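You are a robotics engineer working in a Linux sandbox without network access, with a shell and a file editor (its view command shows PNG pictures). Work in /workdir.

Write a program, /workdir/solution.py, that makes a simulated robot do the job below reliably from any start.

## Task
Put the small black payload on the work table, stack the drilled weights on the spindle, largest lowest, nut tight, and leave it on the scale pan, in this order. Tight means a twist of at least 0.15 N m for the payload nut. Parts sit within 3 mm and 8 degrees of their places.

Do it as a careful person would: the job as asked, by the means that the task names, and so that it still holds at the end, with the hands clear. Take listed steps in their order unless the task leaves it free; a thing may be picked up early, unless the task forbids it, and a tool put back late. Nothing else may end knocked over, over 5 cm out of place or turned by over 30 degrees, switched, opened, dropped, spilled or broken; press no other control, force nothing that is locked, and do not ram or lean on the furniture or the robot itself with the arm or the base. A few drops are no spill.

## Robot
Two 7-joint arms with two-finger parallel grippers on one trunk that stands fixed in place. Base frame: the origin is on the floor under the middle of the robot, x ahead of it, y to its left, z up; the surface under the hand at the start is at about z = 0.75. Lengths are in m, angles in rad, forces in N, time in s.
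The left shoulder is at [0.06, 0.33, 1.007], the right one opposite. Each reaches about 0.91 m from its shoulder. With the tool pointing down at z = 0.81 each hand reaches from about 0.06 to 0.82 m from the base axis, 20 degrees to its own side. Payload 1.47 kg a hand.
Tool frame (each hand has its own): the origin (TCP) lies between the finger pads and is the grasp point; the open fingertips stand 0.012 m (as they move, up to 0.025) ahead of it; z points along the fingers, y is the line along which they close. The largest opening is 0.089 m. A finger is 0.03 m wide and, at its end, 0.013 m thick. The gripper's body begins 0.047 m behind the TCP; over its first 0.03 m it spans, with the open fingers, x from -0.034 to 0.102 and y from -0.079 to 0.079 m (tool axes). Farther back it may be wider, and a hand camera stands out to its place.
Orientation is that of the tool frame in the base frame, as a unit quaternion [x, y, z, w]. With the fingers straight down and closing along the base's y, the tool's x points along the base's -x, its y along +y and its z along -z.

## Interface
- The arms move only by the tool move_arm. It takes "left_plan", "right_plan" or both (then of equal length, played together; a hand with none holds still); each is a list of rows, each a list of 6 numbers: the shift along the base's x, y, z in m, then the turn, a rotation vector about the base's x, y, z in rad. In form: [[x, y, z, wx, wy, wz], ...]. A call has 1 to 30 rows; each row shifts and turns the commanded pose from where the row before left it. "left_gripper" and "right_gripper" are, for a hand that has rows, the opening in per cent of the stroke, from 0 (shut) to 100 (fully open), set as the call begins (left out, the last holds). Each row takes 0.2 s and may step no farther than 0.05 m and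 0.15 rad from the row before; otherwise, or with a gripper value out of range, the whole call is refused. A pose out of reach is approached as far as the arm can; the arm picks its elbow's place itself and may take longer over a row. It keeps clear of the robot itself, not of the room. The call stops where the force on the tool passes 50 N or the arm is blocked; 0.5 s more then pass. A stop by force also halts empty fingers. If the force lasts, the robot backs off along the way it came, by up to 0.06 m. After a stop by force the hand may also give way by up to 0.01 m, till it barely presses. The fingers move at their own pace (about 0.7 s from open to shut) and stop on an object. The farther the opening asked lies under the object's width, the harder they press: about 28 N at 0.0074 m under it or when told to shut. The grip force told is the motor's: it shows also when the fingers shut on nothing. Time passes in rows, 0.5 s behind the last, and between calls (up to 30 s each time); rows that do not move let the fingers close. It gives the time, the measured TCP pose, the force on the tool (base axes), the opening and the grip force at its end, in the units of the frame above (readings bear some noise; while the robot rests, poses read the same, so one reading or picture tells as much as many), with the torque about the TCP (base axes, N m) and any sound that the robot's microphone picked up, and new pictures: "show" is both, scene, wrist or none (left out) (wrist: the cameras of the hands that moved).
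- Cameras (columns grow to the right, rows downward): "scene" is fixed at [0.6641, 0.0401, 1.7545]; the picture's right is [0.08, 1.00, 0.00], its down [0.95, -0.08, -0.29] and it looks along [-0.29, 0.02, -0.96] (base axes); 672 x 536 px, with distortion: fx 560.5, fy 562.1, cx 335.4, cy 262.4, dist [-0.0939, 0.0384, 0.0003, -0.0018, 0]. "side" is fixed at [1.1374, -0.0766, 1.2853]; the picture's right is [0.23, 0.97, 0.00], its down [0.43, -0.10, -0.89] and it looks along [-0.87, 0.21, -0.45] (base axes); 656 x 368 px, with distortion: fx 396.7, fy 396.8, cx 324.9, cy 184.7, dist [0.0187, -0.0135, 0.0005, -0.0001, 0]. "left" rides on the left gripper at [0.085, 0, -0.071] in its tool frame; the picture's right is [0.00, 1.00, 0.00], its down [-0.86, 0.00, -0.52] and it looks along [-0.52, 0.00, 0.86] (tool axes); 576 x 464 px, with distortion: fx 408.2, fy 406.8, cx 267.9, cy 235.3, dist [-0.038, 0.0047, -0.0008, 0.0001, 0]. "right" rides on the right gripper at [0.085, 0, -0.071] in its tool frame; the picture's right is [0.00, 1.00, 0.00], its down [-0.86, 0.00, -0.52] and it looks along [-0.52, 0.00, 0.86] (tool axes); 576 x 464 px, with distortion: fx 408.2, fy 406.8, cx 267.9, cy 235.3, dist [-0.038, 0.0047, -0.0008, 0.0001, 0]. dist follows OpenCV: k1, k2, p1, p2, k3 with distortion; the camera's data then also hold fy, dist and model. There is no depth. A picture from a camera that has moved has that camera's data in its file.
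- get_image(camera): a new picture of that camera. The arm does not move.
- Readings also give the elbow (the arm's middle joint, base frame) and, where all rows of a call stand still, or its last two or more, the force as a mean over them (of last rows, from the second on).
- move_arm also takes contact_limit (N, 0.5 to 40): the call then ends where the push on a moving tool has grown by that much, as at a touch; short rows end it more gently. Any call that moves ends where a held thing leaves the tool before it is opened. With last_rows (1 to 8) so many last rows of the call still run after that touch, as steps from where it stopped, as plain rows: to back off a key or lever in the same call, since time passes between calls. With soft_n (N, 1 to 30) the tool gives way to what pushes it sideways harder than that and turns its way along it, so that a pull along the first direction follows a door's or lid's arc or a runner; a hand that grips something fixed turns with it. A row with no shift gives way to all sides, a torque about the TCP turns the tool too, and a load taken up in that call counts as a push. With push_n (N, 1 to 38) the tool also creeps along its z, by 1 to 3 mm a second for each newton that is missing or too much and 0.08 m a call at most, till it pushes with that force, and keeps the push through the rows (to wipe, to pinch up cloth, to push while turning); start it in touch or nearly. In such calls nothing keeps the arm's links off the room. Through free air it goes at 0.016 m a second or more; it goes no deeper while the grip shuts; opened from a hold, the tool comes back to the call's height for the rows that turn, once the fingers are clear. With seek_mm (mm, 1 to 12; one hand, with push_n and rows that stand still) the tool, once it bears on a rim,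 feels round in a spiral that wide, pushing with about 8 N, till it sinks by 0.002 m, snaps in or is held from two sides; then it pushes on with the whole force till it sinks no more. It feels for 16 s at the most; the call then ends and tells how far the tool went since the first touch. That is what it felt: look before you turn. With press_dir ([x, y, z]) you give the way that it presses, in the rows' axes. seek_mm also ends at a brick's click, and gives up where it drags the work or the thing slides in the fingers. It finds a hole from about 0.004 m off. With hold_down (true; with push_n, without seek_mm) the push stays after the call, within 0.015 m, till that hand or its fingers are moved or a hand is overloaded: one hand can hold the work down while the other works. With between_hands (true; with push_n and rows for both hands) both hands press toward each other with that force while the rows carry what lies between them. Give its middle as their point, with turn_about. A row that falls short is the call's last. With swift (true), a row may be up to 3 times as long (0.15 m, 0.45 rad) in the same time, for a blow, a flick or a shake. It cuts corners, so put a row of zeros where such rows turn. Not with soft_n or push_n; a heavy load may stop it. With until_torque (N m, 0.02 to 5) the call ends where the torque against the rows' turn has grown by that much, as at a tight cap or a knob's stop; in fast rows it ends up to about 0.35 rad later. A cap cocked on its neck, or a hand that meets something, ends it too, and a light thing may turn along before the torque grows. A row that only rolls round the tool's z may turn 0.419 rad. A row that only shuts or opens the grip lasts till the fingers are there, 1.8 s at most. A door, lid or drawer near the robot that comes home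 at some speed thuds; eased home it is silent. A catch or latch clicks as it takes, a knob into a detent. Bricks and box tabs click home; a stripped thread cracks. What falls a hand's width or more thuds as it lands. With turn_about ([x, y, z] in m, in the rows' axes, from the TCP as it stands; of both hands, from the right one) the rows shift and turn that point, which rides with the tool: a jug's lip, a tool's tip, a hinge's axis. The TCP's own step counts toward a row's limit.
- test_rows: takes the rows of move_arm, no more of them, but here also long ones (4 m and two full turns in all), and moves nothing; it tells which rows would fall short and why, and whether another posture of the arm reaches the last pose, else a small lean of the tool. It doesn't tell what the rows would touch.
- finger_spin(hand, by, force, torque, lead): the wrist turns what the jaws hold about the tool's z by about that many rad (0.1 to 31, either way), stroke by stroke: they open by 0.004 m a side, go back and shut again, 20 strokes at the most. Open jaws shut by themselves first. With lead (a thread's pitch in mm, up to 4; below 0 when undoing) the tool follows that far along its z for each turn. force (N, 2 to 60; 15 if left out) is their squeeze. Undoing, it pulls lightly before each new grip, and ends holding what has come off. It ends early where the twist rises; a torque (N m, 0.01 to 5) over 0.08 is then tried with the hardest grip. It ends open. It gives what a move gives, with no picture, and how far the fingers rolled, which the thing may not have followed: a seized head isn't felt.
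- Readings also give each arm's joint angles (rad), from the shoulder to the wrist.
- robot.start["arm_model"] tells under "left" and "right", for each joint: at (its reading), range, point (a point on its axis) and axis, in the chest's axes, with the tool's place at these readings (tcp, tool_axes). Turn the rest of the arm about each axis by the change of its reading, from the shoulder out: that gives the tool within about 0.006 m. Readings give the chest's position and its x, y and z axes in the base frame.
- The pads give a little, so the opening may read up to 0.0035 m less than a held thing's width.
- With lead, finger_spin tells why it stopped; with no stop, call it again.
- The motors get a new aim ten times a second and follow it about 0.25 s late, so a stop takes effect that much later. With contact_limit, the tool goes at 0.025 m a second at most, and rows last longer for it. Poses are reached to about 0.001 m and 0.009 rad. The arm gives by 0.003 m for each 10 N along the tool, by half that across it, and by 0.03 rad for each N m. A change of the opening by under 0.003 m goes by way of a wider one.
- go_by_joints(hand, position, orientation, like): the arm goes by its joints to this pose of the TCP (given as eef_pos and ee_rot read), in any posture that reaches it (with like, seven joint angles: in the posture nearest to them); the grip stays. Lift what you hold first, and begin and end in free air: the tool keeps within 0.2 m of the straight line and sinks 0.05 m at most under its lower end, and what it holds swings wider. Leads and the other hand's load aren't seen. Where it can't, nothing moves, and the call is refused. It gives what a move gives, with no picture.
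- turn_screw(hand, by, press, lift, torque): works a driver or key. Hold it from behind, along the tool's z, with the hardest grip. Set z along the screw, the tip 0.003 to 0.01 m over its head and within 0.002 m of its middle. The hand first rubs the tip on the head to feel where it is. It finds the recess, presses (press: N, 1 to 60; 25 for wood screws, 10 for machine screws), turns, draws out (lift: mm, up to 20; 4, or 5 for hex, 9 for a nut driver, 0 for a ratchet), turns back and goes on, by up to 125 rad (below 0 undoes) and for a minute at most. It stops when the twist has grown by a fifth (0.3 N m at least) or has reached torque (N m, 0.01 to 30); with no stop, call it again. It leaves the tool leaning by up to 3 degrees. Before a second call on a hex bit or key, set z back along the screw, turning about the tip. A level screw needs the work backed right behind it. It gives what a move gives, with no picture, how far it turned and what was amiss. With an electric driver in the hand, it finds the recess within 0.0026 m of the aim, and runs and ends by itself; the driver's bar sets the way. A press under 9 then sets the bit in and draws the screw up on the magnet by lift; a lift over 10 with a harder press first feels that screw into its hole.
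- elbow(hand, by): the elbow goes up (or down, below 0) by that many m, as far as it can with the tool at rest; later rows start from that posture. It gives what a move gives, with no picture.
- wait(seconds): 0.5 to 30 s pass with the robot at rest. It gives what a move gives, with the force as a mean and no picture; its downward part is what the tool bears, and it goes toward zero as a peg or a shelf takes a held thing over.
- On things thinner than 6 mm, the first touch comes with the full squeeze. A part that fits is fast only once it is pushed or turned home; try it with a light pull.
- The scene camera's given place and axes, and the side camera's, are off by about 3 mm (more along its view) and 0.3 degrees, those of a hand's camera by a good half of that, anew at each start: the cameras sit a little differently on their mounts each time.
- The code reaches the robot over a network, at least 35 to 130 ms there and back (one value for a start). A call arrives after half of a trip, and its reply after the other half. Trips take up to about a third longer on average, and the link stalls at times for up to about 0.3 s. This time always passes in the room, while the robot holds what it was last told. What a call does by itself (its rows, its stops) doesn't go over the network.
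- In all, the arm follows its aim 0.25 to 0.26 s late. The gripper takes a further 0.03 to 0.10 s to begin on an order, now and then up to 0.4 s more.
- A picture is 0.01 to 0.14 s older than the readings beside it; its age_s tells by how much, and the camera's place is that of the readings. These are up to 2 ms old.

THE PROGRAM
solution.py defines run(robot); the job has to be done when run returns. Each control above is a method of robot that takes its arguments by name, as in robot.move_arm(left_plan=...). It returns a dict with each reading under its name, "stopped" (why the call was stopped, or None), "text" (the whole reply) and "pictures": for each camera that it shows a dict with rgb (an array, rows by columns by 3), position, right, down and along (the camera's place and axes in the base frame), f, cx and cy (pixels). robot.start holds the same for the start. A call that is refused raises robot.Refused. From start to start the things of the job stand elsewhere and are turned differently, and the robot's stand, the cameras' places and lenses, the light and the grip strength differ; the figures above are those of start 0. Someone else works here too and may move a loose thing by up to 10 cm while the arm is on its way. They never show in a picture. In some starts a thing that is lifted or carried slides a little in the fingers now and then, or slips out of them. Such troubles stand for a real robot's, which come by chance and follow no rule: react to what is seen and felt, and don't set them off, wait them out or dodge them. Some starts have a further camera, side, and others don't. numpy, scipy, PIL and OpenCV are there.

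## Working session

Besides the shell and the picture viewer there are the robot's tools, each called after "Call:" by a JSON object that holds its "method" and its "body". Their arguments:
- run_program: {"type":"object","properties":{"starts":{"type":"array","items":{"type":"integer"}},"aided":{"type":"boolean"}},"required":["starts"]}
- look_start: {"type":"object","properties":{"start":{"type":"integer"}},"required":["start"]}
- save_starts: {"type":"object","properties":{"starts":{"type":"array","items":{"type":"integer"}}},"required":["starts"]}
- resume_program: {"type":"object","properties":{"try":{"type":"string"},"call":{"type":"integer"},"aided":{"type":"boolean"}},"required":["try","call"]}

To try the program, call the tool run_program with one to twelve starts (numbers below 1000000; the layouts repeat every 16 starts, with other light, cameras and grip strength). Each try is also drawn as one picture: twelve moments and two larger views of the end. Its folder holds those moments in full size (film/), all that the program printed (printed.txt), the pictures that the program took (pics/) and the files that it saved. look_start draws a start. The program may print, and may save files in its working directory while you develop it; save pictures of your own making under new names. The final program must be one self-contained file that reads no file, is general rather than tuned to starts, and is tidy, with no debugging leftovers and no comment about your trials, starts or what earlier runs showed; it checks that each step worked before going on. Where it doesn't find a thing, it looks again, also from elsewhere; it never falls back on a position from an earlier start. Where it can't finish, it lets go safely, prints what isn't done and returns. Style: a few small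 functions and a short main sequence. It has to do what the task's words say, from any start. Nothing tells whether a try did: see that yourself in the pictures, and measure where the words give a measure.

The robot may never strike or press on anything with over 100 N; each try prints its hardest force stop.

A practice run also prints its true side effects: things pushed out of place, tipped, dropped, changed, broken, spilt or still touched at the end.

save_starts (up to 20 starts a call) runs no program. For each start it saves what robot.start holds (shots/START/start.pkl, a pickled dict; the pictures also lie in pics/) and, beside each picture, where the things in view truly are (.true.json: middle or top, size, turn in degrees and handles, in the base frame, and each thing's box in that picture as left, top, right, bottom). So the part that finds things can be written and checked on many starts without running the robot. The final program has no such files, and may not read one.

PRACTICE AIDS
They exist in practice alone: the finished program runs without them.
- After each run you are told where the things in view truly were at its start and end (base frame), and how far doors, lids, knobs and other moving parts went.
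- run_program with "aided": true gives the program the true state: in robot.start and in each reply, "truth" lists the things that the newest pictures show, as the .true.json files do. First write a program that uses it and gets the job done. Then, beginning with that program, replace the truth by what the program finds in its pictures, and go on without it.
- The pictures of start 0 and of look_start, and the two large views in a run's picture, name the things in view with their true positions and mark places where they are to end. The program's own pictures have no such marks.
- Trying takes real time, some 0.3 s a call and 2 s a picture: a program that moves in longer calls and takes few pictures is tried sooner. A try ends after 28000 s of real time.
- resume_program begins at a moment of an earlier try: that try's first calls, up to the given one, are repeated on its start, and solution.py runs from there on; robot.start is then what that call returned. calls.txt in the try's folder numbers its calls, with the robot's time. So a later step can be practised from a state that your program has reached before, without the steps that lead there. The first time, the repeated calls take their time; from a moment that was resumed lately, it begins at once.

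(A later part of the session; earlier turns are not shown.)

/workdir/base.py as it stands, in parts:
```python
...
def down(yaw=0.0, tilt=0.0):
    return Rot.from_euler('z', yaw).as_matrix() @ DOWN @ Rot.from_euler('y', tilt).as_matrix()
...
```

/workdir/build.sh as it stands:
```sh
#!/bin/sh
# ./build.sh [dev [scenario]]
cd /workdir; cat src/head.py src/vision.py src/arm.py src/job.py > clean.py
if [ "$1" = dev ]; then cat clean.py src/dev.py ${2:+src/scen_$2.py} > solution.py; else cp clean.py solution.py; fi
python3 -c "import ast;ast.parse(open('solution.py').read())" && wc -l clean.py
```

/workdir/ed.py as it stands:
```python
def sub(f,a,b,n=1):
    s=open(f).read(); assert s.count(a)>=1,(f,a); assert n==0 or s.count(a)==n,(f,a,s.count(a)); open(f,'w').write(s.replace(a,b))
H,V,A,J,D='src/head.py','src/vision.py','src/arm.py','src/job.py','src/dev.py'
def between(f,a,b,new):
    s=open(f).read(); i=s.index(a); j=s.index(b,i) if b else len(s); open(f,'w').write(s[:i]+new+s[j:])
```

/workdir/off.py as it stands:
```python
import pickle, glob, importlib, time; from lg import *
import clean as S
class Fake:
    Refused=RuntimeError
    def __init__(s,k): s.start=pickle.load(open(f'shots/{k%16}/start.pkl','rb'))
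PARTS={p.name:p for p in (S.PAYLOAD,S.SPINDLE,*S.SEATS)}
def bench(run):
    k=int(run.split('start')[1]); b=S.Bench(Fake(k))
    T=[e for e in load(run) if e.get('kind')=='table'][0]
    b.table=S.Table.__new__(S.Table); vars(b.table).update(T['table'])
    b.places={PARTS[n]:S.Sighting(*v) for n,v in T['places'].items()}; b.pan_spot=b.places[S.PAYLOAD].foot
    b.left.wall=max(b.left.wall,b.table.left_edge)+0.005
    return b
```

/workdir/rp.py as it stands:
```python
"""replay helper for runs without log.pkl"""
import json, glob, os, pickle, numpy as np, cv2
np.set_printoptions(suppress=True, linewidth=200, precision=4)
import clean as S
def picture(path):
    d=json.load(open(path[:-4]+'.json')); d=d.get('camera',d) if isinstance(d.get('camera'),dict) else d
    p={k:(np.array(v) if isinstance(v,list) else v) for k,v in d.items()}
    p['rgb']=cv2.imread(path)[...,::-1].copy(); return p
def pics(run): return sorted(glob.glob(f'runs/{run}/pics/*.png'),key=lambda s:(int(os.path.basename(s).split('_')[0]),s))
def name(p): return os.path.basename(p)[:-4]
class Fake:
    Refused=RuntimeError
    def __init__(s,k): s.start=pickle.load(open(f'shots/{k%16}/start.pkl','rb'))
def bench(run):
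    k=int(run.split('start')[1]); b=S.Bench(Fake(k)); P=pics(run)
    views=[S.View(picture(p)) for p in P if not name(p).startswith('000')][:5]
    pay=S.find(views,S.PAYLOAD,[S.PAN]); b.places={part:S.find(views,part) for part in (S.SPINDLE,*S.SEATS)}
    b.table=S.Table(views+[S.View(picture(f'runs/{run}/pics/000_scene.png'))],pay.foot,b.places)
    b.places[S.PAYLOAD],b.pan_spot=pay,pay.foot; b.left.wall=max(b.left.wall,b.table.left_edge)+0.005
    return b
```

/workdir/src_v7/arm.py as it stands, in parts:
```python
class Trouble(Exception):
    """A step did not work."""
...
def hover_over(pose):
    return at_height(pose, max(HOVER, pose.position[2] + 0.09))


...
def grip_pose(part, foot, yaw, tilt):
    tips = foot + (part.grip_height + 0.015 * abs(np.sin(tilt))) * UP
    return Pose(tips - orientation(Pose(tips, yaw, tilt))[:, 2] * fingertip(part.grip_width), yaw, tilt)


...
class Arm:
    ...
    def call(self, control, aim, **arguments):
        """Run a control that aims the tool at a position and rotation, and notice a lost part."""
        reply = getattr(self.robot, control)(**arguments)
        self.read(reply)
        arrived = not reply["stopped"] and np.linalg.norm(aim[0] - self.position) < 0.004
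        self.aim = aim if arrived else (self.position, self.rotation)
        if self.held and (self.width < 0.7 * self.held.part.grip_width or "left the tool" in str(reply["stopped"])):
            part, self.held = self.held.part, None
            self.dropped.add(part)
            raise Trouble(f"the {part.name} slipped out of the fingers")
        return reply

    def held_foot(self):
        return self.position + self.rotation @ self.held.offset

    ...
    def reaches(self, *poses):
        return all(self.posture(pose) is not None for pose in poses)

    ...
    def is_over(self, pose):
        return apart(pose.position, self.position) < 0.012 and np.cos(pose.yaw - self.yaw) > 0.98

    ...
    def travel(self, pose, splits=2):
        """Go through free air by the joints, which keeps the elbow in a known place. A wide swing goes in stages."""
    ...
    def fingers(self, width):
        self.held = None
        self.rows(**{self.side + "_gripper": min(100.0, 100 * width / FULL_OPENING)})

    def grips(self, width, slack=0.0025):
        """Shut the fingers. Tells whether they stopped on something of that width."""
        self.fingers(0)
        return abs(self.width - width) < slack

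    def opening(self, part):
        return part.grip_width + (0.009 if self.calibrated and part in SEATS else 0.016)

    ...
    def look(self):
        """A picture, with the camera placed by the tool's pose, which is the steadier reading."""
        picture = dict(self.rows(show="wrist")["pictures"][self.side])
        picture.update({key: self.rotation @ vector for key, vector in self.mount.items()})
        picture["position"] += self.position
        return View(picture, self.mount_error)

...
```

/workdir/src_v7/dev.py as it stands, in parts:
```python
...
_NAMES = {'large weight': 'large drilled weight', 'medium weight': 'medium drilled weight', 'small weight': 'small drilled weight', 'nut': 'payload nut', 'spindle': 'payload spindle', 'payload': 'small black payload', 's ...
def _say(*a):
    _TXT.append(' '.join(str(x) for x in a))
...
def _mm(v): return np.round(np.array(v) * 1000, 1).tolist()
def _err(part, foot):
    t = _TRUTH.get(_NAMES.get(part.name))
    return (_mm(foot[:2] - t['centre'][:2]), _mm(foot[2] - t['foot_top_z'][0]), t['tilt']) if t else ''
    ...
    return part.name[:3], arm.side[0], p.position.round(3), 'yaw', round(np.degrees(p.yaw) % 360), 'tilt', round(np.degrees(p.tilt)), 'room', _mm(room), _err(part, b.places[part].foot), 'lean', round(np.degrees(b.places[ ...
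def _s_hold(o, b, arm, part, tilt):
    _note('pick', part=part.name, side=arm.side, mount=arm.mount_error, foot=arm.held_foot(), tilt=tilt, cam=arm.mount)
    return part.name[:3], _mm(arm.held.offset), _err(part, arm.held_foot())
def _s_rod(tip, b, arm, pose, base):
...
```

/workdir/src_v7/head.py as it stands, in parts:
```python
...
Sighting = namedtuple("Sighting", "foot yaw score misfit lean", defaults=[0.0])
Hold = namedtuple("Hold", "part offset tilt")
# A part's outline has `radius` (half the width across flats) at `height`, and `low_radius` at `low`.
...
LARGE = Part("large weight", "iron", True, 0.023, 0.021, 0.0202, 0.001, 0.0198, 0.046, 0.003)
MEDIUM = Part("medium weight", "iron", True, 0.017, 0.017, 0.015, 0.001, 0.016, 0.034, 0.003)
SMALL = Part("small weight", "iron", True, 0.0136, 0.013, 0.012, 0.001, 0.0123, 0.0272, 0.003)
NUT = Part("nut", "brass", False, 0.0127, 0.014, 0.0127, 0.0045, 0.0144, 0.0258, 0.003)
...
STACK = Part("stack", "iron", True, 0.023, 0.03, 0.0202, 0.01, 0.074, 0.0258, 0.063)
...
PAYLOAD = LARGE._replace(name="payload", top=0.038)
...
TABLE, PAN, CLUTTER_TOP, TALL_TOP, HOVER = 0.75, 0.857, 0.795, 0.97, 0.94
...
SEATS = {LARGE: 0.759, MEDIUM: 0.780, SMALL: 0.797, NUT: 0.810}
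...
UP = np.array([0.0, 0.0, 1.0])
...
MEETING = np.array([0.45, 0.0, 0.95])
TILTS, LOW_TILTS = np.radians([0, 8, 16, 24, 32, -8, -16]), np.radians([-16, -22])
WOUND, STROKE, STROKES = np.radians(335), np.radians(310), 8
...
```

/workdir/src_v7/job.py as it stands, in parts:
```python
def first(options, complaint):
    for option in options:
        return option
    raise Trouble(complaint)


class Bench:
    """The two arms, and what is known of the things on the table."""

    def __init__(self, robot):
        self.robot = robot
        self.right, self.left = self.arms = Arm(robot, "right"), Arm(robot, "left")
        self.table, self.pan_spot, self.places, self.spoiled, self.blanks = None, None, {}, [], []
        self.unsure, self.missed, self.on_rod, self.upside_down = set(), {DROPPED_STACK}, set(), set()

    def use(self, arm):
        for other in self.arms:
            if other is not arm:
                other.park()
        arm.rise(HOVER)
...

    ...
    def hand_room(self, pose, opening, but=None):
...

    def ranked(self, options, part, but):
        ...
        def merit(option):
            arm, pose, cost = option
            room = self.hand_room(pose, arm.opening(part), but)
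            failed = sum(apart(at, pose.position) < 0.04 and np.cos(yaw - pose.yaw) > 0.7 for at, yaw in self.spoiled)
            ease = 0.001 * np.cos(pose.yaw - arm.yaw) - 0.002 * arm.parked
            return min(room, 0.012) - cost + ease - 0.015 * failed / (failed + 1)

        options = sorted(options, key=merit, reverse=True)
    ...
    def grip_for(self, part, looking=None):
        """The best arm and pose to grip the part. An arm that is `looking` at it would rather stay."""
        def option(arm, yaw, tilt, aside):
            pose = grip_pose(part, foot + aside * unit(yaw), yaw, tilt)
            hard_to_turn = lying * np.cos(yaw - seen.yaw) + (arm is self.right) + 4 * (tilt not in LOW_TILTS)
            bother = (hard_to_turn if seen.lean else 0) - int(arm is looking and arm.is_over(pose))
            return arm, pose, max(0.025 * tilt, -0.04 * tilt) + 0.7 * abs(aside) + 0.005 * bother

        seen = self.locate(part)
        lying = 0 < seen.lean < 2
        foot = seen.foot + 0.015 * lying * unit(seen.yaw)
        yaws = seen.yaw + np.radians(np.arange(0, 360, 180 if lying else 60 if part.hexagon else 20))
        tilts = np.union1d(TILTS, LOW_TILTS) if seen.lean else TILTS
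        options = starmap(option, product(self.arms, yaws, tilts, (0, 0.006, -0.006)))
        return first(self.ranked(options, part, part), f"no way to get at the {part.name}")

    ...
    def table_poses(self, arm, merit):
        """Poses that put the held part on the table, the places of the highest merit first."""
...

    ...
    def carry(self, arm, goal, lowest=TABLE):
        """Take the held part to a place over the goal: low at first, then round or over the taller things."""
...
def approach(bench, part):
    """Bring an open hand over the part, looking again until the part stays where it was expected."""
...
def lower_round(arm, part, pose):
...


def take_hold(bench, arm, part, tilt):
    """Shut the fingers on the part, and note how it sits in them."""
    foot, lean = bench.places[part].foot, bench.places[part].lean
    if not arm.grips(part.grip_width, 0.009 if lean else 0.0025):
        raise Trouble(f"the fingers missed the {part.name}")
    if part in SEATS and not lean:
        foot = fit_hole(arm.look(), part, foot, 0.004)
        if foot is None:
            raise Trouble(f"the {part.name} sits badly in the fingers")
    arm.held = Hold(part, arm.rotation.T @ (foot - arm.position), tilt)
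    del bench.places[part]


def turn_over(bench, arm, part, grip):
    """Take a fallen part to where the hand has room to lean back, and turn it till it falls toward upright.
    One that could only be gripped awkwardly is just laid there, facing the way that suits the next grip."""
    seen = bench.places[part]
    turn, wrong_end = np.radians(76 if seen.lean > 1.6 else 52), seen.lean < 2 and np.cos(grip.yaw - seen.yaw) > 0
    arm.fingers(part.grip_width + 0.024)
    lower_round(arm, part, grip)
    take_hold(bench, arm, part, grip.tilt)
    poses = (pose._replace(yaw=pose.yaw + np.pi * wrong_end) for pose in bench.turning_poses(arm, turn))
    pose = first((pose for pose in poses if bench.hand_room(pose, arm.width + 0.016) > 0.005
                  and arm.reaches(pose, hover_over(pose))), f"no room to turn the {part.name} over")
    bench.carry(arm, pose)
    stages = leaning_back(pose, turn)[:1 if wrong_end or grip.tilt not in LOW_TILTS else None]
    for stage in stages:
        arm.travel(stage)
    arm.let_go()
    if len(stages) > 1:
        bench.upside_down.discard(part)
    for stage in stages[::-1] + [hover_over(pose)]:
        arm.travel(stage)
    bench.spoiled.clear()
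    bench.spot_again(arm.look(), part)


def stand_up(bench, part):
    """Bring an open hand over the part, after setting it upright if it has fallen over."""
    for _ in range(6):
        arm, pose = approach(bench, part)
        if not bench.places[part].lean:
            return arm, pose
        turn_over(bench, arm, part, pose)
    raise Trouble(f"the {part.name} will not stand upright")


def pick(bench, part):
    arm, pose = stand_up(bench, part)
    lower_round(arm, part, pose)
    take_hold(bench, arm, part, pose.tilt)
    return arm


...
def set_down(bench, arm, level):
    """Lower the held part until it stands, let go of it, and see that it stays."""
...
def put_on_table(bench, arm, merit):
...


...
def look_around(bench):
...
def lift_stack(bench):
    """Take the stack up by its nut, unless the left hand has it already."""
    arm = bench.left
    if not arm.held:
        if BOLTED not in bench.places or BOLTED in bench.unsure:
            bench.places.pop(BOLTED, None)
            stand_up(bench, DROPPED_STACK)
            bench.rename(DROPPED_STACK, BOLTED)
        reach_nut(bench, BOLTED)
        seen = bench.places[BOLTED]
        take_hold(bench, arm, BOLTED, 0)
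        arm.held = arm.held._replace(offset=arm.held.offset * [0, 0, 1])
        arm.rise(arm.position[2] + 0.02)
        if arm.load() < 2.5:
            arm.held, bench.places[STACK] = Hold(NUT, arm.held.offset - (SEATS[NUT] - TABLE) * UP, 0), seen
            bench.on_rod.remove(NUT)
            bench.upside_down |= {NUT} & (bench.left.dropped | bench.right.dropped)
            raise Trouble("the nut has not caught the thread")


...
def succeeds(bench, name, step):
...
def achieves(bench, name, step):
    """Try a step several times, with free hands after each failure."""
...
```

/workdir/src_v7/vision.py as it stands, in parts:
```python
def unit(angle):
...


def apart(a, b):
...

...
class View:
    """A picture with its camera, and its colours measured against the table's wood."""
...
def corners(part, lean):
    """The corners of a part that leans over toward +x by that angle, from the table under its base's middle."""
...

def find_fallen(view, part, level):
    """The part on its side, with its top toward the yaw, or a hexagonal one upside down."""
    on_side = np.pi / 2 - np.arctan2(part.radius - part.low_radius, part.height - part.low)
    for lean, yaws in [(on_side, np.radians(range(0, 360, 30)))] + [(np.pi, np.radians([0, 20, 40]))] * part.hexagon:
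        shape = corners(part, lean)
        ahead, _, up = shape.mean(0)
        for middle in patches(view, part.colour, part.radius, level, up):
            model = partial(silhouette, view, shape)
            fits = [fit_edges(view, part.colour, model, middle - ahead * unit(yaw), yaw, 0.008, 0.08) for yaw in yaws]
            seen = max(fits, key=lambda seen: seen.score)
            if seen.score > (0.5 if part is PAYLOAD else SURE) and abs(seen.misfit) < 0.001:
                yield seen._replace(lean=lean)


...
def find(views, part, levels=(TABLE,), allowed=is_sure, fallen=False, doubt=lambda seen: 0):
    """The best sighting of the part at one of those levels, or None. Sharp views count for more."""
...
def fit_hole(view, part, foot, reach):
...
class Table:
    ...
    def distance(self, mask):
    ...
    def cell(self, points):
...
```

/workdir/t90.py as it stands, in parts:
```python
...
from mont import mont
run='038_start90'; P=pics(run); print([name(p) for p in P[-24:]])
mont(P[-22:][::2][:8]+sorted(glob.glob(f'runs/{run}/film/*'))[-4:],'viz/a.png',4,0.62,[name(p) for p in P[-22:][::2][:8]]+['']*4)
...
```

View /workdir/viz/a.png

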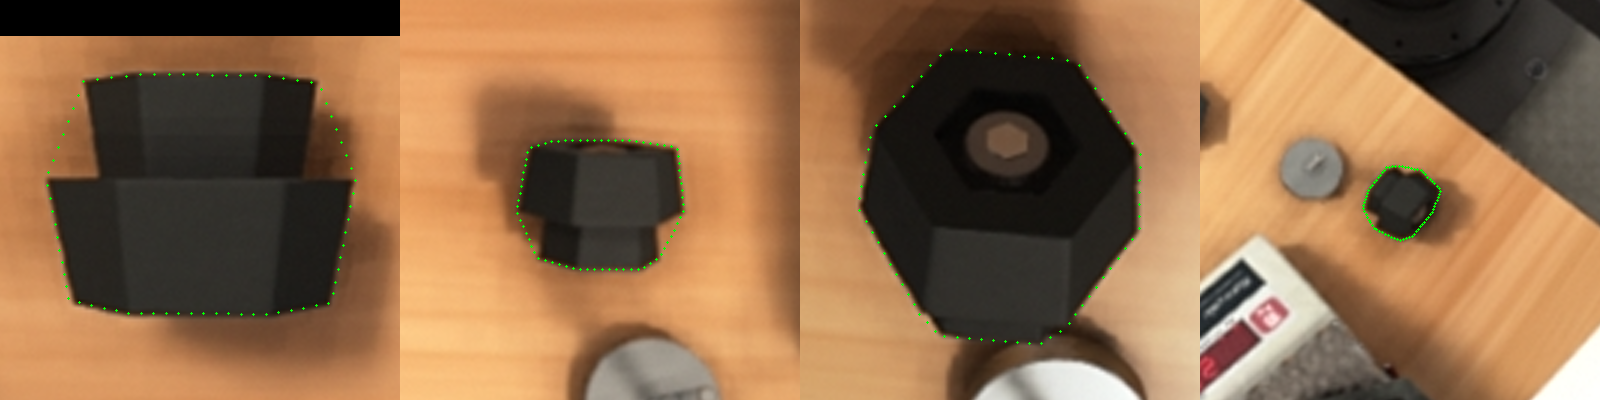

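```bash
cd /workdir; cat > /tmp/e2.py <<'E'
from ed import *
sub(V,'''def find_fallen(view, part, level):
    """The part on its side, with its top toward the yaw, or a hexagonal one upside down."""
    on_side = np.pi / 2 - np.arctan2(part.radius - part.low_radius, part.height - part.low)
    for lean, yaws in [(on_side, np.radians(range(0, 360, 30)))] + [(np.pi, np.radians([0, 20, 40]))] * part.hexagon:
        shape = corners(part, lean)
''','''def fallen_leans(part):
    """How far the part leans when it rests on its flank, on its top, or on the rims of two tiers."""
    on_flank = np.pi / 2 - np.arctan2(part.radius - part.low_radius, part.height - part.low)
    return [on_flank] + [np.pi] * part.hexagon + [np.radians(112)] * (part is PAYLOAD)


def find_fallen(view, part, level):
    """The part on its side, with its top toward the yaw, or a hexagonal one upside down."""
    for lean in fallen_leans(part):
        shape, yaws = corners(part, lean), np.radians([0, 20, 40] if lean == np.pi else range(0, 360, 30))
''')
sub(H,'Hold = namedtuple("Hold", "part offset tilt")','Hold = namedtuple("Hold", "part offset tilt width")')
sub(A,'self.width < 0.7 * self.held.part.grip_width or','self.width < 0.7 * self.held.width or')
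sub(J,'''            arm.held, bench.places[STACK] = Hold(NUT, arm.held.offset - (SEATS[NUT] - TABLE) * UP, 0), seen
''','''            arm.held = arm.held._replace(part=NUT, offset=arm.held.offset - (SEATS[NUT] - TABLE) * UP)
            bench.places[STACK] = seen
''')
sub(J,'''            failed = sum(apart(at, pose.position) < 0.04 and np.cos(yaw - pose.yaw) > 0.7 for at, yaw in self.spoiled)
            ease = 0.001 * np.cos(pose.yaw - arm.yaw) - 0.002 * arm.parked
            return min(room, 0.012) - cost + ease - 0.015 * failed / (failed + 1)
''','''            alike = np.cos([yaw - pose.yaw for at, yaw in self.spoiled if apart(at, pose.position) < 0.04])
            failed = 0.015 - 0.015 / (1 + sum(alike > 0.7)) + 0.003 * sum(alike > 0.98)
            ease = 0.001 * np.cos(pose.yaw - arm.yaw) - 0.002 * arm.parked
            return min(room, 0.012) - cost + ease - failed
''')
sub(J,'''            bother = (hard_to_turn if seen.lean else 0) - int(arm is looking and arm.is_over(pose))
            return arm, pose, max(0.025 * tilt, -0.04 * tilt) + 0.7 * abs(aside) + 0.005 * bother
''','''            bother = 5 * is_askew(part, seen, yaw) - int(arm is looking and arm.is_over(pose))
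            bother += hard_to_turn if seen.lean else 0
            return arm, pose, max(0.025 * tilt, -0.04 * tilt) + 0.7 * abs(aside) + 0.005 * bother
''')
sub(J,'''        yaws = seen.yaw + np.radians(np.arange(0, 360, 180 if lying else 60 if part.hexagon else 20))
        tilts = np.union1d(TILTS, LOW_TILTS) if seen.lean else TILTS
        options = starmap(option, product(self.arms, yaws, tilts, (0, 0.006, -0.006)))
''','''        yaws = seen.yaw + np.radians(np.arange(0, 360, 15))
        options = starmap(option, product(self.arms, yaws, TILTS + LOW_TILTS, (0, 0.006, -0.006)))
''')
sub(H,'''TILTS, LOW_TILTS = np.radians([0, 8, 16, 24, 32, -8, -16]), np.radians([-16, -22])''',
 '''TILTS, LOW_TILTS = list(np.radians([0, 8, 16, 24, 32, -8])), list(np.radians([-16, -22]))''')
sub(J,'''class Bench:
''','''def is_askew(part, seen, yaw):
    """Whether fingers at this yaw would miss the part's flats, or the flanks of one that lies on its side."""
    ways = 2 if 0 < seen.lean < 2 else 6 if part.hexagon else 0
    return bool(np.cos(ways * (yaw - seen.yaw)) < 0.9)


class Bench:
''')
between(J,'def take_hold(','def turn_over(','''def take_hold(bench, arm, part, tilt, loosely=False):
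    """Shut the fingers on the part, and note how it sits in them."""
    foot = bench.places[part].foot
    if not arm.grips(part.grip_width, 0.6 * part.grip_width if loosely else 0.0025):
        raise Trouble(f"the fingers missed the {part.name}")
    if part in SEATS and not loosely:
        foot = fit_hole(arm.look(), part, foot, 0.004)
        if foot is None:
            raise Trouble(f"the {part.name} sits badly in the fingers")
    arm.held = Hold(part, arm.rotation.T @ (foot - arm.position), tilt, min(arm.width, part.grip_width))
    del bench.places[part]


def grab(bench, arm, part, grip):
    """Take the part in whatever way it lies, with the fingers wide apart."""
    arm.fingers(part.grip_width + 0.024)
    lower_round(arm, part, grip)
    take_hold(bench, arm, part, grip.tilt, loosely=True)


''')
sub(J,'''    arm.fingers(part.grip_width + 0.024)
    lower_round(arm, part, grip)
    take_hold(bench, arm, part, grip.tilt)
    poses =''','''    grab(bench, arm, part, grip)
    poses =''')
between(J,'def stand_up(','def pick(','''def stand_up(bench, part):
    """Bring an open hand over the part. One that is hemmed in is first moved clear, a fallen one set upright."""
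    for _ in range(6):
        arm, pose = approach(bench, part)
        if is_askew(part, bench.places[part], pose.yaw):
            grab(bench, arm, part, pose)
            put_on_table(bench, arm, bench.open_ground)
        elif bench.places[part].lean:
            turn_over(bench, arm, part, pose)
        else:
            return arm, pose
    raise Trouble(f"the {part.name} will not stand upright")


''')
sub(D,'def _s_hold(o, b, arm, part, tilt):','def _s_hold(o, b, arm, part, tilt, loosely=False):')
sub(D,"return part.name[:3], _mm(arm.held.offset), _err(part, arm.held_foot())","return part.name[:3], _mm(arm.held.offset), _mm(arm.width), 'loose' * loosely, _err(part, arm.held_foot())")
E
./py /tmp/e2.py; ./build.sh; grep -n "Hold(" src/*.py
cat > t90b.py <<'E'
from rp import *
import time
run='038_start90'; b=bench(run)
b.places[S.SMALL]=S.find([S.View(picture(f'runs/{run}/pics/157_left.png'))],S.SMALL); b.places[S.PAYLOAD]=S.Sighting(np.array([.735,.236,.75]),0,1,0)
for k in range(7):
    t=time.time(); arm,p=b.grip_for(S.SMALL); seen=b.places[S.SMALL]
    print(arm.side,p.position,round(np.degrees(p.yaw)%360),round(np.degrees(p.tilt)),round(b.hand_room(p,arm.opening(S.SMALL),S.SMALL),3),S.is_askew(S.SMALL,seen,p.yaw),round(time.time()-t,1))
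    b.spoiled.append((p.position,p.yaw))
E
./py t90b.py
cat > t_ask.py <<'E'
from off import *
import os
for d in sorted(glob.glob('runs/03[235]_*')):
    run=d[5:]
    if not os.path.exists(d+'/log.pkl'): continue
    b=bench(run); out=[]
    for a in b.arms: a.calibrated=True
    for part in list(b.places):
        arm,p=b.grip_for(part); r=b.hand_room(p,arm.opening(part),part)
        if r<0.008 or p.tilt<-0.2 or S.is_askew(part,b.places[part],p.yaw): out.append(f"{part.name[:3]} {arm.side[0]} t{np.degrees(p.tilt):.0f} r{1000*r:.0f}"+' ASKEW'*S.is_askew(part,b.places[part],p.yaw))
    print(run,out)
E
./py t_ask.py
```

```text
1172 clean.py
src/job.py:221:    arm.held = Hold(part, arm.rotation.T @ (foot - arm.position), tilt, min(arm.width, part.grip_width))
left [0.6787 0.1511 0.7797] 154 -8 -0.028 False 1.8
left [0.6812 0.1564 0.781 ] 214 -16 -0.024 False 1.5
left [0.6787 0.1511 0.7797] 154 -8 -0.028 False 1.6
left [0.6812 0.1564 0.781 ] 214 -16 -0.024 False 1.8
left [0.6787 0.1511 0.7797] 154 -8 -0.028 False 2.0
left [0.6812 0.1564 0.781 ] 214 -16 -0.024 False 1.8
left [0.679  0.1528 0.7797] 184 -8 -0.008 True 1.8
032_start32 []
032_start33 ['med r t0 r4']
032_start34 []
032_start35 []
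032_start42 ['sma l t-8 r-8']
032_start43 []
032_start46 []
032_start47 ['lar r t0 r-1']
033_start49 []
033_start52 []
033_start53 []
033_start54 []
033_start55 ['lar r t8 r4']
033_start56 []
033_start57 []
033_start59 []
033_start60 []
033_start61 []
035_start64 ['med l t0 r4']
035_start65 []
035_start66 ['lar r t0 r3']
035_start67 []
035_start70 []
035_start74 ['sma l t-8 r-12']
035_start78 []
035_start79 ['lar r t0 r2']
```

```bash
cd /workdir; cat > /tmp/e3.py <<'E'
from ed import *
sub(J,'0.003 * sum(alike > 0.98)','0.01 * sum(alike > 0.98)')
E
./py /tmp/e3.py; ./build.sh; cat >> t90b.py <<'E'
for tilt in (0,-8,-16,-22):
  for aside in (0,-0.006):
    print(tilt,aside,[(y,round(1000*b.hand_room(p,0.036,S.SMALL)),int(b.left.reaches(p)),int(b.left.reaches(S.hover_over(p)))) for y in (154,169,184,199,214) for p in [S.grip_pose(S.SMALL,seen.foot+aside*S.unit(np.radians(y)),np.radians(y),np.radians(tilt))]])
E
./py t90b.py; cat src/scen_drop.py src/scen_lay.py
```

```text
1172 clean.py
left [0.6787 0.1511 0.7797] 154 -8 -0.028 False 3.1
left [0.6812 0.1564 0.781 ] 214 -16 -0.024 False 2.5
left [0.679  0.1528 0.7797] 184 -8 -0.008 True 2.8
left [0.6787 0.1511 0.7797] 154 -8 -0.028 False 3.1
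left [0.6812 0.1564 0.781 ] 214 -16 -0.024 False 3.0
left [0.6755 0.1526 0.7778] 274 0 -0.06 False 4.1
left [0.6789 0.1519 0.7797] 169 -8 -0.016 True 3.4
0 0 [(154, -40, 1, 1), (169, -28, 1, 1), (184, -20, 1, 1), (199, -32, 1, 1), (214, -40, 1, 1)]
0 -0.006 [(154, -32, 1, 1), (169, -24, 1, 1), (184, -12, 1, 1), (199, -24, 1, 1), (214, -36, 1, 1)]
-8 0 [(154, -28, 1, 1), (169, -20, 1, 1), (184, -8, 1, 1), (199, -20, 1, 1), (214, -32, 1, 1)]
-8 -0.006 [(154, -24, 1, 1), (169, -12, 1, 1), (184, -4, 1, 1), (199, -16, 1, 1), (214, -28, 1, 1)]
-16 0 [(154, -20, 1, 0), (169, -8, 1, 0), (184, 4, 1, 0), (199, -12, 1, 0), (214, -24, 1, 1)]
-16 -0.006 [(154, -16, 0, 0), (169, 4, 0, 0), (184, 12, 1, 0), (199, -4, 1, 0), (214, -16, 1, 0)]
-22 0 [(154, -12, 0, 0), (169, -4, 0, 0), (184, 6, 0, 0), (199, -4, 0, 0), (214, -16, 1, 0)]
-22 -0.006 [(154, -8, 0, 0), (169, 8, 0, 0), (184, 12, 0, 0), (199, 8, 0, 0), (214, -12, 1, 0)]


_ti = tighten; _done = []
def tighten(bench):
    arm = bench.left
    if STACK in bench.places: turn_nut(bench)
    while not _done:
        lift_stack(bench)
        pose = first(bench.table_poses(arm, lambda feet: bench.free_room(feet).clip(max=0.06)), 'x')
        bench.carry(arm, pose, TABLE + 0.16)
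        arm.fingers(0.06); arm.rows(count=5)
        arm.rise(1.0); arm.look()
        _say('DROP', _TRUTH['payload spindle'])
        if _TRUTH['payload spindle']['tilt'] > 20: _done.append(1)
    _ti(bench)


def _lay(bench, part, times):
    bench.missed.add(part)
    for k in range(times):
        approach(bench, part)
        seen = bench.places[part]
        if seen.lean > 2: return
        bench.places[part] = seen._replace(lean=np.pi) if not seen.lean else seen._replace(foot=seen.foot + (part.height) * unit(seen.yaw), yaw=seen.yaw + np.pi)
        arm, pose = bench.grip_for(part)
        bench.use(arm).travel(hover_over(pose))
        turn_over(bench, arm, part, pose)
def _run(robot):
    bench = Bench(robot)
    look_around(bench)
    clear_pan(bench)
    k = int(bench.pan_spot[0] * 1000)
    for j, part in enumerate((PAYLOAD, LARGE, MEDIUM, SMALL, NUT)):
        _say('=====', part.name)
        if not succeeds(bench, 'lay ' + part.name, lambda b: _lay(b, part, 2)): succeeds(bench, 'free', free_hands)
        _say('   --')
        for _ in range(2):
            if succeeds(bench, 'right ' + part.name, lambda b: set_down(b, pick(b, part), TABLE)): break
            succeeds(bench, 'free', free_hands)
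        _say('   end', _TRUTH[_NAMES[part.name]])
```

```bash
cd /workdir; nproc; cat > t_wall.py <<'E'
from off import *
import os
from multiprocessing import Pool
runs={}
for d in sorted(glob.glob('runs/0[23]*_*')):
    if os.path.exists(d+'/log.pkl') and int(d[5:8])>=29: runs[int(d.split('start')[1])%16]=d[5:]
def work(run):
    b=bench(run); rng=np.random.default_rng(0)
    for a in b.arms: a.calibrated=True
    b.places={}
    d=b.table.distance(b.table.scale); P=b.table.points[(abs(d-0.016)<0.002)&(b.table.inside>0.015)]
    c=b.table.points[b.table.scale].mean(0); P=P[np.argsort(np.arctan2(*(P-c)[:,1::-1].T))]; out=[]
    for f in P[np.linspace(0,len(P)-1,12,endpoint=False).astype(int)]:
        b.places[S.SMALL]=s=S.Sighting(f,rng.uniform(0,1.05),1,0); b.spoiled=[]; best=(-1,0)
        for k in range(3):
            try: arm,p=b.grip_for(S.SMALL)
            except S.Trouble: break
            r=b.hand_room(p,0.036,S.SMALL); best=max(best,(r,k))
            if r>=-0.012: break
            b.spoiled.append((p.position,p.yaw))
        out.append(f"{1000*best[0]:4.0f}{'a' if S.is_askew(S.SMALL,s,p.yaw) else ' '}{k}")
    return run[4:].ljust(8)+str(c[:2].round(2))+' '.join(out)
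if __name__=='__main__':
    for l in Pool(4).map(work,[runs[k] for k in sorted(runs)]): print(l)
E
OMP_NUM_THREADS=1 timeout 550 ./py t_wall.py
```

```text
2
start64 [0.44 0.21]   4a2    4 0   -8 0  -16 2    4 0   -4 0  -12 0   -8 0  -12 0  -20 2   -4 0    4 0
start65 [0.62 0.16] -14 2    4 0   -8 0  -16 2    9a0  -52 2  -52 2  -36 2  -12 0  -20 2   -4 0    4 0
start66 [0.54 0.2 ]   4a2    4 0   -8 0  -16 2    4 0  -24 2   -8a2   -9 0  -22 2  -28 2  -20 2    4 0
start3  [0.46 0.25] -11 0  -12 0   -8 0    6a0    4 0    4 0  -12 0  -12 0  -24 2  -36 2  -24 2    8 0
start4  [0.42 0.23] -11 0   -8 0   -8 1   -4 0   12 0    4 0  -12 0    4 0  -12 0  -24 2  -16 2   -6 0
start53 [0.44 0.3 ] -13 2  -12 0   -4 0    4a2   -8 0    4 0  -12 0  -12 0   -4 0  -16 2   -8 0  -16 2
start70 [0.5  0.16]   4a2    4 0    4 0  -16 2    4 0  -12 0  -12 0   -6 0  -13 2  -24 2   -8 0    4 0
start55 [0.49 0.16] -18 2  -12 0   -8 0  -20 2   -8 0   -4 0  -16 2    4 0   -8 0   -4a2  -16 2    4 0
start56 [0.61 0.18] -11 0    4 0    4 0   -8 0    9a1  -30 2  -33 2  -24 2   -8 0  -16 2   -8 1  -16 2
start57 [0.57 0.2 ]   4 0    9 0    4 0    4 0    4 0  -28 2  -20 2  -16 2  -29 2  -32 2  -13 2  -12 0
start74 [0.54 0.21] -16 2  -12 0   -8 0    4a2    4 0  -16 2  -28 2  -12 0   -4 0  -16 2   -8 0    8 0
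start59 [0.44 0.21] -11 0  -12 0   -8 0    4a2    4 0    4 0  -12 0  -12 0   -8 0  -24 2   -8 0    8 0
start60 [0.45 0.25] -11 0  -12 0   -8 0    6a0    4 0    4 0  -12 0  -12 0  -24 2  -36 2  -24 2    4 0
start13 [0.54 0.24]   4a2    4 0   -4 0  -16 2    4 0  -16 2   -8a2  -12 0  -20 2  -28 2  -16 2   -9 0
start78 [0.44 0.33]   4a0   -8 0    4 0    4 0   12 0    4 0    4 0    4 0  -16 2  -24 2  -11 1    4 0
start79 [0.46 0.26] -14 2  -12 0   -4 0    4a2   -8 0    4 0  -12 0  -12 0   -4 0  -16 2   -8 0  -17 2
```

```bash
cd /workdir; cat > /tmp/e4.py <<'E'
from ed import *
sub(J,'return min(room, 0.012) - cost + ease - failed','return min(room, 0.012, 4 * room + 0.03) - cost + ease - failed')
E
./py /tmp/e4.py; ./build.sh; sed -i 's/Pool(4)/Pool(2)/; s/for k in sorted(runs)\]/for k in sorted(runs)][1::2]/' t_wall.py; OMP_NUM_THREADS=1 timeout 550 ./py t_wall.py; ./py t90b.py | head -7
```

```text
1172 clean.py
start65 [0.62 0.16]  -8a1    4 0   -8 0    4a0    9a0  -48 2  -28a2  -16a2   -8 0  -12a1   -4 0    4 0
start3  [0.46 0.25] -11 0   -8 0   -8 0    6a0    4 0    4 0    4a0   -8 0  -20 2  -24a2  -20 2    8 0
start53 [0.44 0.3 ]  -4a1   -8 0   -4 0    4a0   -8 0    4 0    4a0   -8 0   -4 0   -8a0   -8 0  -16 2
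start55 [0.49 0.16]  -8a0   -8 0   -8 0    4a0   -8 0   -4 0  -12 0    4 0   -8 0   -4a0  -12 0    4 0
start57 [0.57 0.2 ]   4 0    9 0    4 0    4 0    4 0  -14 2  -20 2   -9a2  -16a2  -24a2  -12 0   -8 0
start59 [0.44 0.21] -11 0   -8 0   -8 0    4a0    4 0    4 0    4a0   -8 0   -8 0   -8a0   -8 0    8 0
start13 [0.54 0.24]   4a0    4 0   -4 0    4a0    4 0   -8a1   -8a0  -12 0  -20 2  -24a2  -16 2   -9 0
start79 [0.46 0.26]   4a1   -8 0   -4 0    4a0   -8 0    4 0    4a0   -8 0   -4 0   -8a0   -8 0   -8a1
left [0.679  0.1528 0.7797] 184 -8 -0.008 True 1.3
left [0.679  0.1528 0.7797] 184 -8 -0.008 True 1.6
left [0.6848 0.1508 0.7797] 169 -8 -0.012 True 1.7
left [0.679  0.1528 0.7797] 184 -8 -0.008 True 1.8
left [0.6848 0.1508 0.7797] 169 -8 -0.012 True 1.8
left [0.679  0.1528 0.7797] 184 -8 -0.008 True 1.9
left [0.6845 0.1557 0.7797] 199 -8 -0.016 True 1.8
```

```bash
cd /workdir; cat > src/scen_wall.py <<'E'


def _lay(bench, part, times):
    bench.missed.add(part)
    for k in range(times):
        approach(bench, part)
        seen = bench.places[part]
        if seen.lean > 2: return
        bench.places[part] = seen._replace(lean=np.pi) if not seen.lean else seen._replace(foot=seen.foot + 0.03 * unit(seen.yaw), yaw=seen.yaw + np.pi)
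        arm, pose = bench.grip_for(part)
        bench.use(arm).travel(hover_over(pose))
        turn_over(bench, arm, part, pose)
def _hem(bench, part, skew):
    arm, pose = approach(bench, part)
    pose = grip_pose(part, bench.places[part].foot, pose.yaw + skew, -0.14)
    arm.travel(hover_over(pose)); grab(bench, arm, part, pose)
    d = bench.table.distance(bench.table.scale); gap = max(0.02, 1.15 * part.radius + 0.002)
    others = lambda feet: np.min([apart(feet, s.foot) for s in bench.places.values()], 0).clip(max=0.1)
    def good(pose): return bench.hand_room(pose, arm.width + 0.01) > -0.012
    pose = first(filter(good, bench.table_poses(arm, lambda feet: -5 * abs(d[bench.table.cell(feet)] - gap) + others(feet) + bench.table.inside[bench.table.cell(feet)].clip(max=0.03))), 'nowall')
    bench.carry(arm, pose, 0.87); set_down(bench, arm, TABLE)
def _try(bench, part):
    _say('   --', _TRUTH[_NAMES[part.name]])
    for _ in range(4):
        if succeeds(bench, 'right ' + part.name, lambda b: put_on_table(b, pick(b, part), b.open_ground)): break
        bench.spoiled += [(arm.position, arm.yaw) for arm in bench.arms]
        succeeds(bench, 'free', free_hands)
    _say('   end', _TRUTH[_NAMES[part.name]])
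def _run(robot):
    bench = Bench(robot)
    look_around(bench)
    achieves(bench, 'pan', clear_pan)
    for part, skew in ((SMALL, 0.52), (MEDIUM, 0.4), (LARGE, -0.45)):
        _say('=====', part.name)
        if not succeeds(bench, 'hem ' + part.name, lambda b: _hem(b, part, skew)): succeeds(bench, 'free', free_hands)
        _try(bench, part)
    _say('===== payload')
    if not succeeds(bench, 'lay', lambda b: _lay(b, PAYLOAD, 2)): succeeds(bench, 'free', free_hands)
    _try(bench, PAYLOAD)
E
./build.sh dev wall
```

```text
1172 clean.py
```

Call:
{"method": "run_program", "body": {"starts": [10,8,0], "aided": true}}

```text
start 10: the program ran to its end; ended at 552 s after 209 calls; force stops 0; side effects: none; picture: runs/039_start10/film.png
truly, at the start (base frame, m): small black payload middle [0.59, 0.223, 0.875], turned 8.0 degrees; work table top [0.757, -0.15, 0.75], turned 0.0 degrees; scale pan top [0.594, 0.227, 0.857], turned 0.0 degrees; payload spindle middle [0.369, 0.135, 0.785], turned 54.0 degrees; large drilled weight middle [0.444, 0.007, 0.76], turned 113.0 degrees; medium drilled weight middle [0.595, -0.008, 0.758], turned 21.0 degrees; small drilled weight middle [0.695, 0.142, 0.756], turned 91.0 degrees; payload nut middle [0.365, -0.014, 0.757], turned -174.0 degrees; two kilo iron weight middle [0.479, 0.221, 0.879], turned 36.0 degrees; one kilo iron weight middle [0.4, -0.136, 0.773], turned 4.0 degrees; scale power switch middle [0.42, 0.191, 0.805], turned to 12.0 degrees (shut -12.0, open 12.0); steel scale pan middle [0.538, 0.227, 0.851], turned 0.0 degrees; lid middle [0.37, -0.485, 0.96], turned -55.0 degrees; five hundred gram iron weight middle [0.496, -0.128, 0.769], turned -6.0 degrees; wooden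 weight tray middle [0.49, -0.135, 0.758], turned 0.0 degrees; steel weighing bowl middle [0.4, -0.3, 0.774], turned 0.0 degrees
truly, at the end (base frame, m): small black payload middle [0.735, 0.23, 0.768], turned 11.0 degrees; work table top [0.757, -0.15, 0.75], turned 0.0 degrees; scale pan top [0.592, 0.228, 0.857], turned 0.0 degrees; payload spindle middle [0.369, 0.135, 0.785], turned 54.0 degrees; large drilled weight middle [0.498, -0.004, 0.76], turned 117.0 degrees; medium drilled weight middle [0.594, -0.003, 0.758], turned 29.0 degrees; small drilled weight middle [0.718, 0.138, 0.756], turned 131.0 degrees; payload nut middle [0.365, -0.014, 0.757], turned -174.0 degrees; unit key middle [0.618, 0.097, 0.821], slid to -0.0 (shut 0.0, open 0.001); steel scale pan middle [0.536, 0.228, 0.851], turned 0.0 degrees; tare key middle [0.6, 0.097, 0.821], slid to -0.0 (shut 0.0, open 0.001); cal key middle [0.613, 0.082, 0.809], slid to -0.0 (shut 0.0, open 0.001); zero key middle [0.582, 0.097, 0.821], slid to -0.0 (shut 0.0, open 0.001); lid middle [0.37, -0.485, 0.96], turned -55.0 degrees; memory plus key middle [0.595, 0.082, 0.809], slid to -0.0 (shut 0.0, open 0.001); bench scale middle [0.538, 0.201, 0.802], turned 0.0 degrees
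truly, parts that move: scale power switch turns from -12 (shut) to 12 (open) degrees: 12 at the start, 12 to 12 on the way, 12 at the end; unit key slides from 0 (shut) to 1 (open) mm: -0 at the start, -0 to -0 on the way, -0 at the end; tare key slides from 0 (shut) to 1 (open) mm: -0 at the start, -0 to -0 on the way, -0 at the end; zero key slides from 0 (shut) to 1 (open) mm: -0 at the start, -0 to -0 on the way, -0 at the end; pieces key slides from 0 (shut) to 1 (open) mm: -0 at the start, -0 to -0 on the way, -0 at the end; memory plus key slides from 0 (shut) to 1 (open) mm: -0 at the start, -0 to -0 on the way, -0 at the end; cal key slides from 0 (shut) to 1 (open) mm: -0 at the start, -0 to -0 on the way, -0 at the end
Could not pan: the payload slipped out of the fingers.
Could not hem small weight: the hand touched something on its way to the small weight.
Could not hem medium weight: the medium weight slipped out of the fingers.
Could not right large weight: the large weight slipped out of the fingers.
Could not right large weight: the large weight sits badly in the fingers.
Could not right large weight: the large weight sits badly in the fingers.
Could not lay: no room to turn the payload over.

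start 8: the program ran to its end; ended at 508 s after 220 calls; force stops 0; side effects: none; picture: runs/039_start8/film.png
truly, at the start (base frame, m): small black payload middle [0.657, 0.182, 0.875], turned -5.0 degrees; work table top [0.757, -0.2, 0.75], turned 0.0 degrees; scale pan top [0.661, 0.185, 0.857], turned -13.0 degrees; payload spindle middle [0.396, 0.058, 0.785], turned -10.0 degrees; large drilled weight middle [0.425, -0.045, 0.76], turned 19.0 degrees; medium drilled weight middle [0.506, -0.065, 0.758], turned -84.0 degrees; small drilled weight middle [0.61, -0.031, 0.756], turned -19.0 degrees; payload nut middle [0.671, -0.06, 0.757], turned -138.0 degrees; two kilo iron weight middle [0.548, 0.204, 0.879], turned 23.0 degrees; scale power switch middle [0.484, 0.187, 0.805], turned to 12.0 degrees (shut -12.0, open 12.0); steel scale pan middle [0.607, 0.197, 0.851], turned -12.0 degrees; one kilo iron weight middle [0.4, -0.186, 0.773], turned 4.0 degrees; five hundred gram iron weight middle [0.496, -0.178, 0.769], turned -6.0 degrees; bench scale middle [0.601, 0.171, 0.802], turned -12.0 degrees; zero key middle [0.621, 0.06, 0.821], slid to -0.0 (shut 0.0, open 0.001); wooden weight tray middle [0.49, -0.185, 0.758], turned 0.0 degrees
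truly, at the end (base frame, m): small black payload middle [0.376, 0.203, 0.768], turned -151.0 degrees; work table top [0.757, -0.2, 0.75], turned 0.0 degrees; scale pan top [0.661, 0.185, 0.857], turned -13.0 degrees; payload spindle middle [0.396, 0.058, 0.785], turned -10.0 degrees; large drilled weight middle [0.438, 0.298, 0.76], turned -40.0 degrees; medium drilled weight middle [0.513, -0.058, 0.758], turned -123.0 degrees; small drilled weight middle [0.599, -0.034, 0.756], turned -20.0 degrees; payload nut middle [0.671, -0.06, 0.757], turned -138.0 degrees; scale power switch middle [0.484, 0.187, 0.805], turned to 12.0 degrees (shut -12.0, open 12.0); two kilo iron weight middle [0.548, 0.204, 0.879], turned 23.0 degrees; steel scale pan middle [0.607, 0.197, 0.851], turned -12.0 degrees; bench scale middle [0.601, 0.171, 0.802], turned -12.0 degrees; zero key middle [0.621, 0.06, 0.821], slid to -0.0 (shut 0.0, open 0.001); pieces key middle [0.613, 0.047, 0.809], slid to -0.0 (shut 0.0, open 0.001); tare key middle [0.639, 0.056, 0.821], slid to -0.0 (shut 0.0, open 0.001); memory plus key middle [0.631, 0.043, 0.809], slid to -0.0 (shut 0.0, open 0.001)
truly, parts that move: scale power switch turns from -12 (shut) to 12 (open) degrees: 12 at the start, 12 to 12 on the way, 12 at the end; zero key slides from 0 (shut) to 1 (open) mm: -0 at the start, -0 to -0 on the way, -0 at the end; pieces key slides from 0 (shut) to 1 (open) mm: -0 at the start, -0 to -0 on the way, -0 at the end; tare key slides from 0 (shut) to 1 (open) mm: -0 at the start, -0 to -0 on the way, -0 at the end; unit key slides from 0 (shut) to 1 (open) mm: -0 at the start, -0 to -0 on the way, -0 at the end; memory plus key slides from 0 (shut) to 1 (open) mm: -0 at the start, -0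 to -0 on the way, -0 at the end; cal key slides from 0 (shut) to 1 (open) mm: -0 at the start, -0 to -0 on the way, -0 at the end
Could not hem small weight: a place is out of the left arm's reach.
Could not hem medium weight: the medium weight found no place to stand.

start 0: the program ran to its end; ended at 514 s after 220 calls; force stops 0; side effects: none; picture: runs/039_start0/film.png
truly, at the start (base frame, m): small black payload middle [0.493, 0.222, 0.875], turned 9.0 degrees; work table top [0.657, -0.15, 0.75], turned 0.0 degrees; scale pan top [0.496, 0.227, 0.857], turned 1.0 degrees; payload spindle middle [0.253, 0.024, 0.785], turned -87.0 degrees; large drilled weight middle [0.364, -0.011, 0.76], turned -25.0 degrees; medium drilled weight middle [0.614, 0.081, 0.758], turned 144.0 degrees; small drilled weight middle [0.477, 0.005, 0.756], turned -152.0 degrees; payload nut middle [0.619, -0.069, 0.757], turned 48.0 degrees; two kilo iron weight middle [0.382, 0.218, 0.879], turned 37.0 degrees; steel scale pan middle [0.44, 0.226, 0.851], turned 1.0 degrees; scale power switch middle [0.324, 0.187, 0.805], turned to 12.0 degrees (shut -12.0, open 12.0); bench scale middle [0.441, 0.199, 0.802], turned 1.0 degrees; zero key middle [0.488, 0.096, 0.821], slid to -0.0 (shut 0.0, open 0.001); tare key middle [0.506, 0.096, 0.821], slid to -0.0 (shut 0.0, open 0.001); pieces key middle [0.483, 0.081, 0.809], slid to -0.0 (shut 0.0, open 0.001); unit key middle [0.524, 0.097, 0.821], slid to -0.0 (shut 0.0, open 0.001)
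truly, at the end (base frame, m): small black payload middle [0.653, 0.244, 0.768], turned -128.0 degrees; scale pan top [0.496, 0.227, 0.857], turned 1.0 degrees; payload spindle middle [0.253, 0.024, 0.785], turned -87.0 degrees; large drilled weight middle [0.375, -0.002, 0.76], turned -6.0 degrees; medium drilled weight middle [0.622, 0.067, 0.758], turned 124.0 degrees; small drilled weight middle [0.615, 0.333, 0.756], turned -92.0 degrees; payload nut middle [0.619, -0.069, 0.757], turned 48.0 degrees; unit key middle [0.524, 0.097, 0.821], slid to -0.0 (shut 0.0, open 0.001); steel scale pan middle [0.44, 0.226, 0.851], turned 1.0 degrees; tare key middle [0.506, 0.096, 0.821], slid to -0.0 (shut 0.0, open 0.001); cal key middle [0.519, 0.082, 0.809], slid to -0.0 (shut 0.0, open 0.001); lid middle [0.27, -0.485, 0.96], turned -55.0 degrees; zero key middle [0.488, 0.096, 0.821], slid to -0.0 (shut 0.0, open 0.001); memory plus key middle [0.501, 0.082, 0.809], slid to -0.0 (shut 0.0, open 0.001); bench scale middle [0.441, 0.199, 0.802], turned 1.0 degrees; pieces key middle [0.483, 0.081, 0.809], slid to -0.0 (shut 0.0, open 0.001)
truly, parts that move: scale power switch turns from -12 (shut) to 12 (open) degrees: 12 at the start, 12 to 12 on the way, 12 at the end; zero key slides from 0 (shut) to 1 (open) mm: -0 at the start, -0 to -0 on the way, -0 at the end; tare key slides from 0 (shut) to 1 (open) mm: -0 at the start, -0 to -0 on the way, -0 at the end; pieces key slides from 0 (shut) to 1 (open) mm: -0 at the start, -0 to -0 on the way, -0 at the end; unit key slides from 0 (shut) to 1 (open) mm: -0 at the start, -0 to -0 on the way, -0 at the end; memory plus key slides from 0 (shut) to 1 (open) mm: -0 at the start, -0 to -0 on the way, -0 at the end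; cal key slides from 0 (shut) to 1 (open) mm: -0 at the start, -0 to -0 on the way, -0 at the end; weight case lid turns from 0 (shut) to 105 (open) degrees: -0 at the start, -0 to -0 on the way, -0 at the end
```

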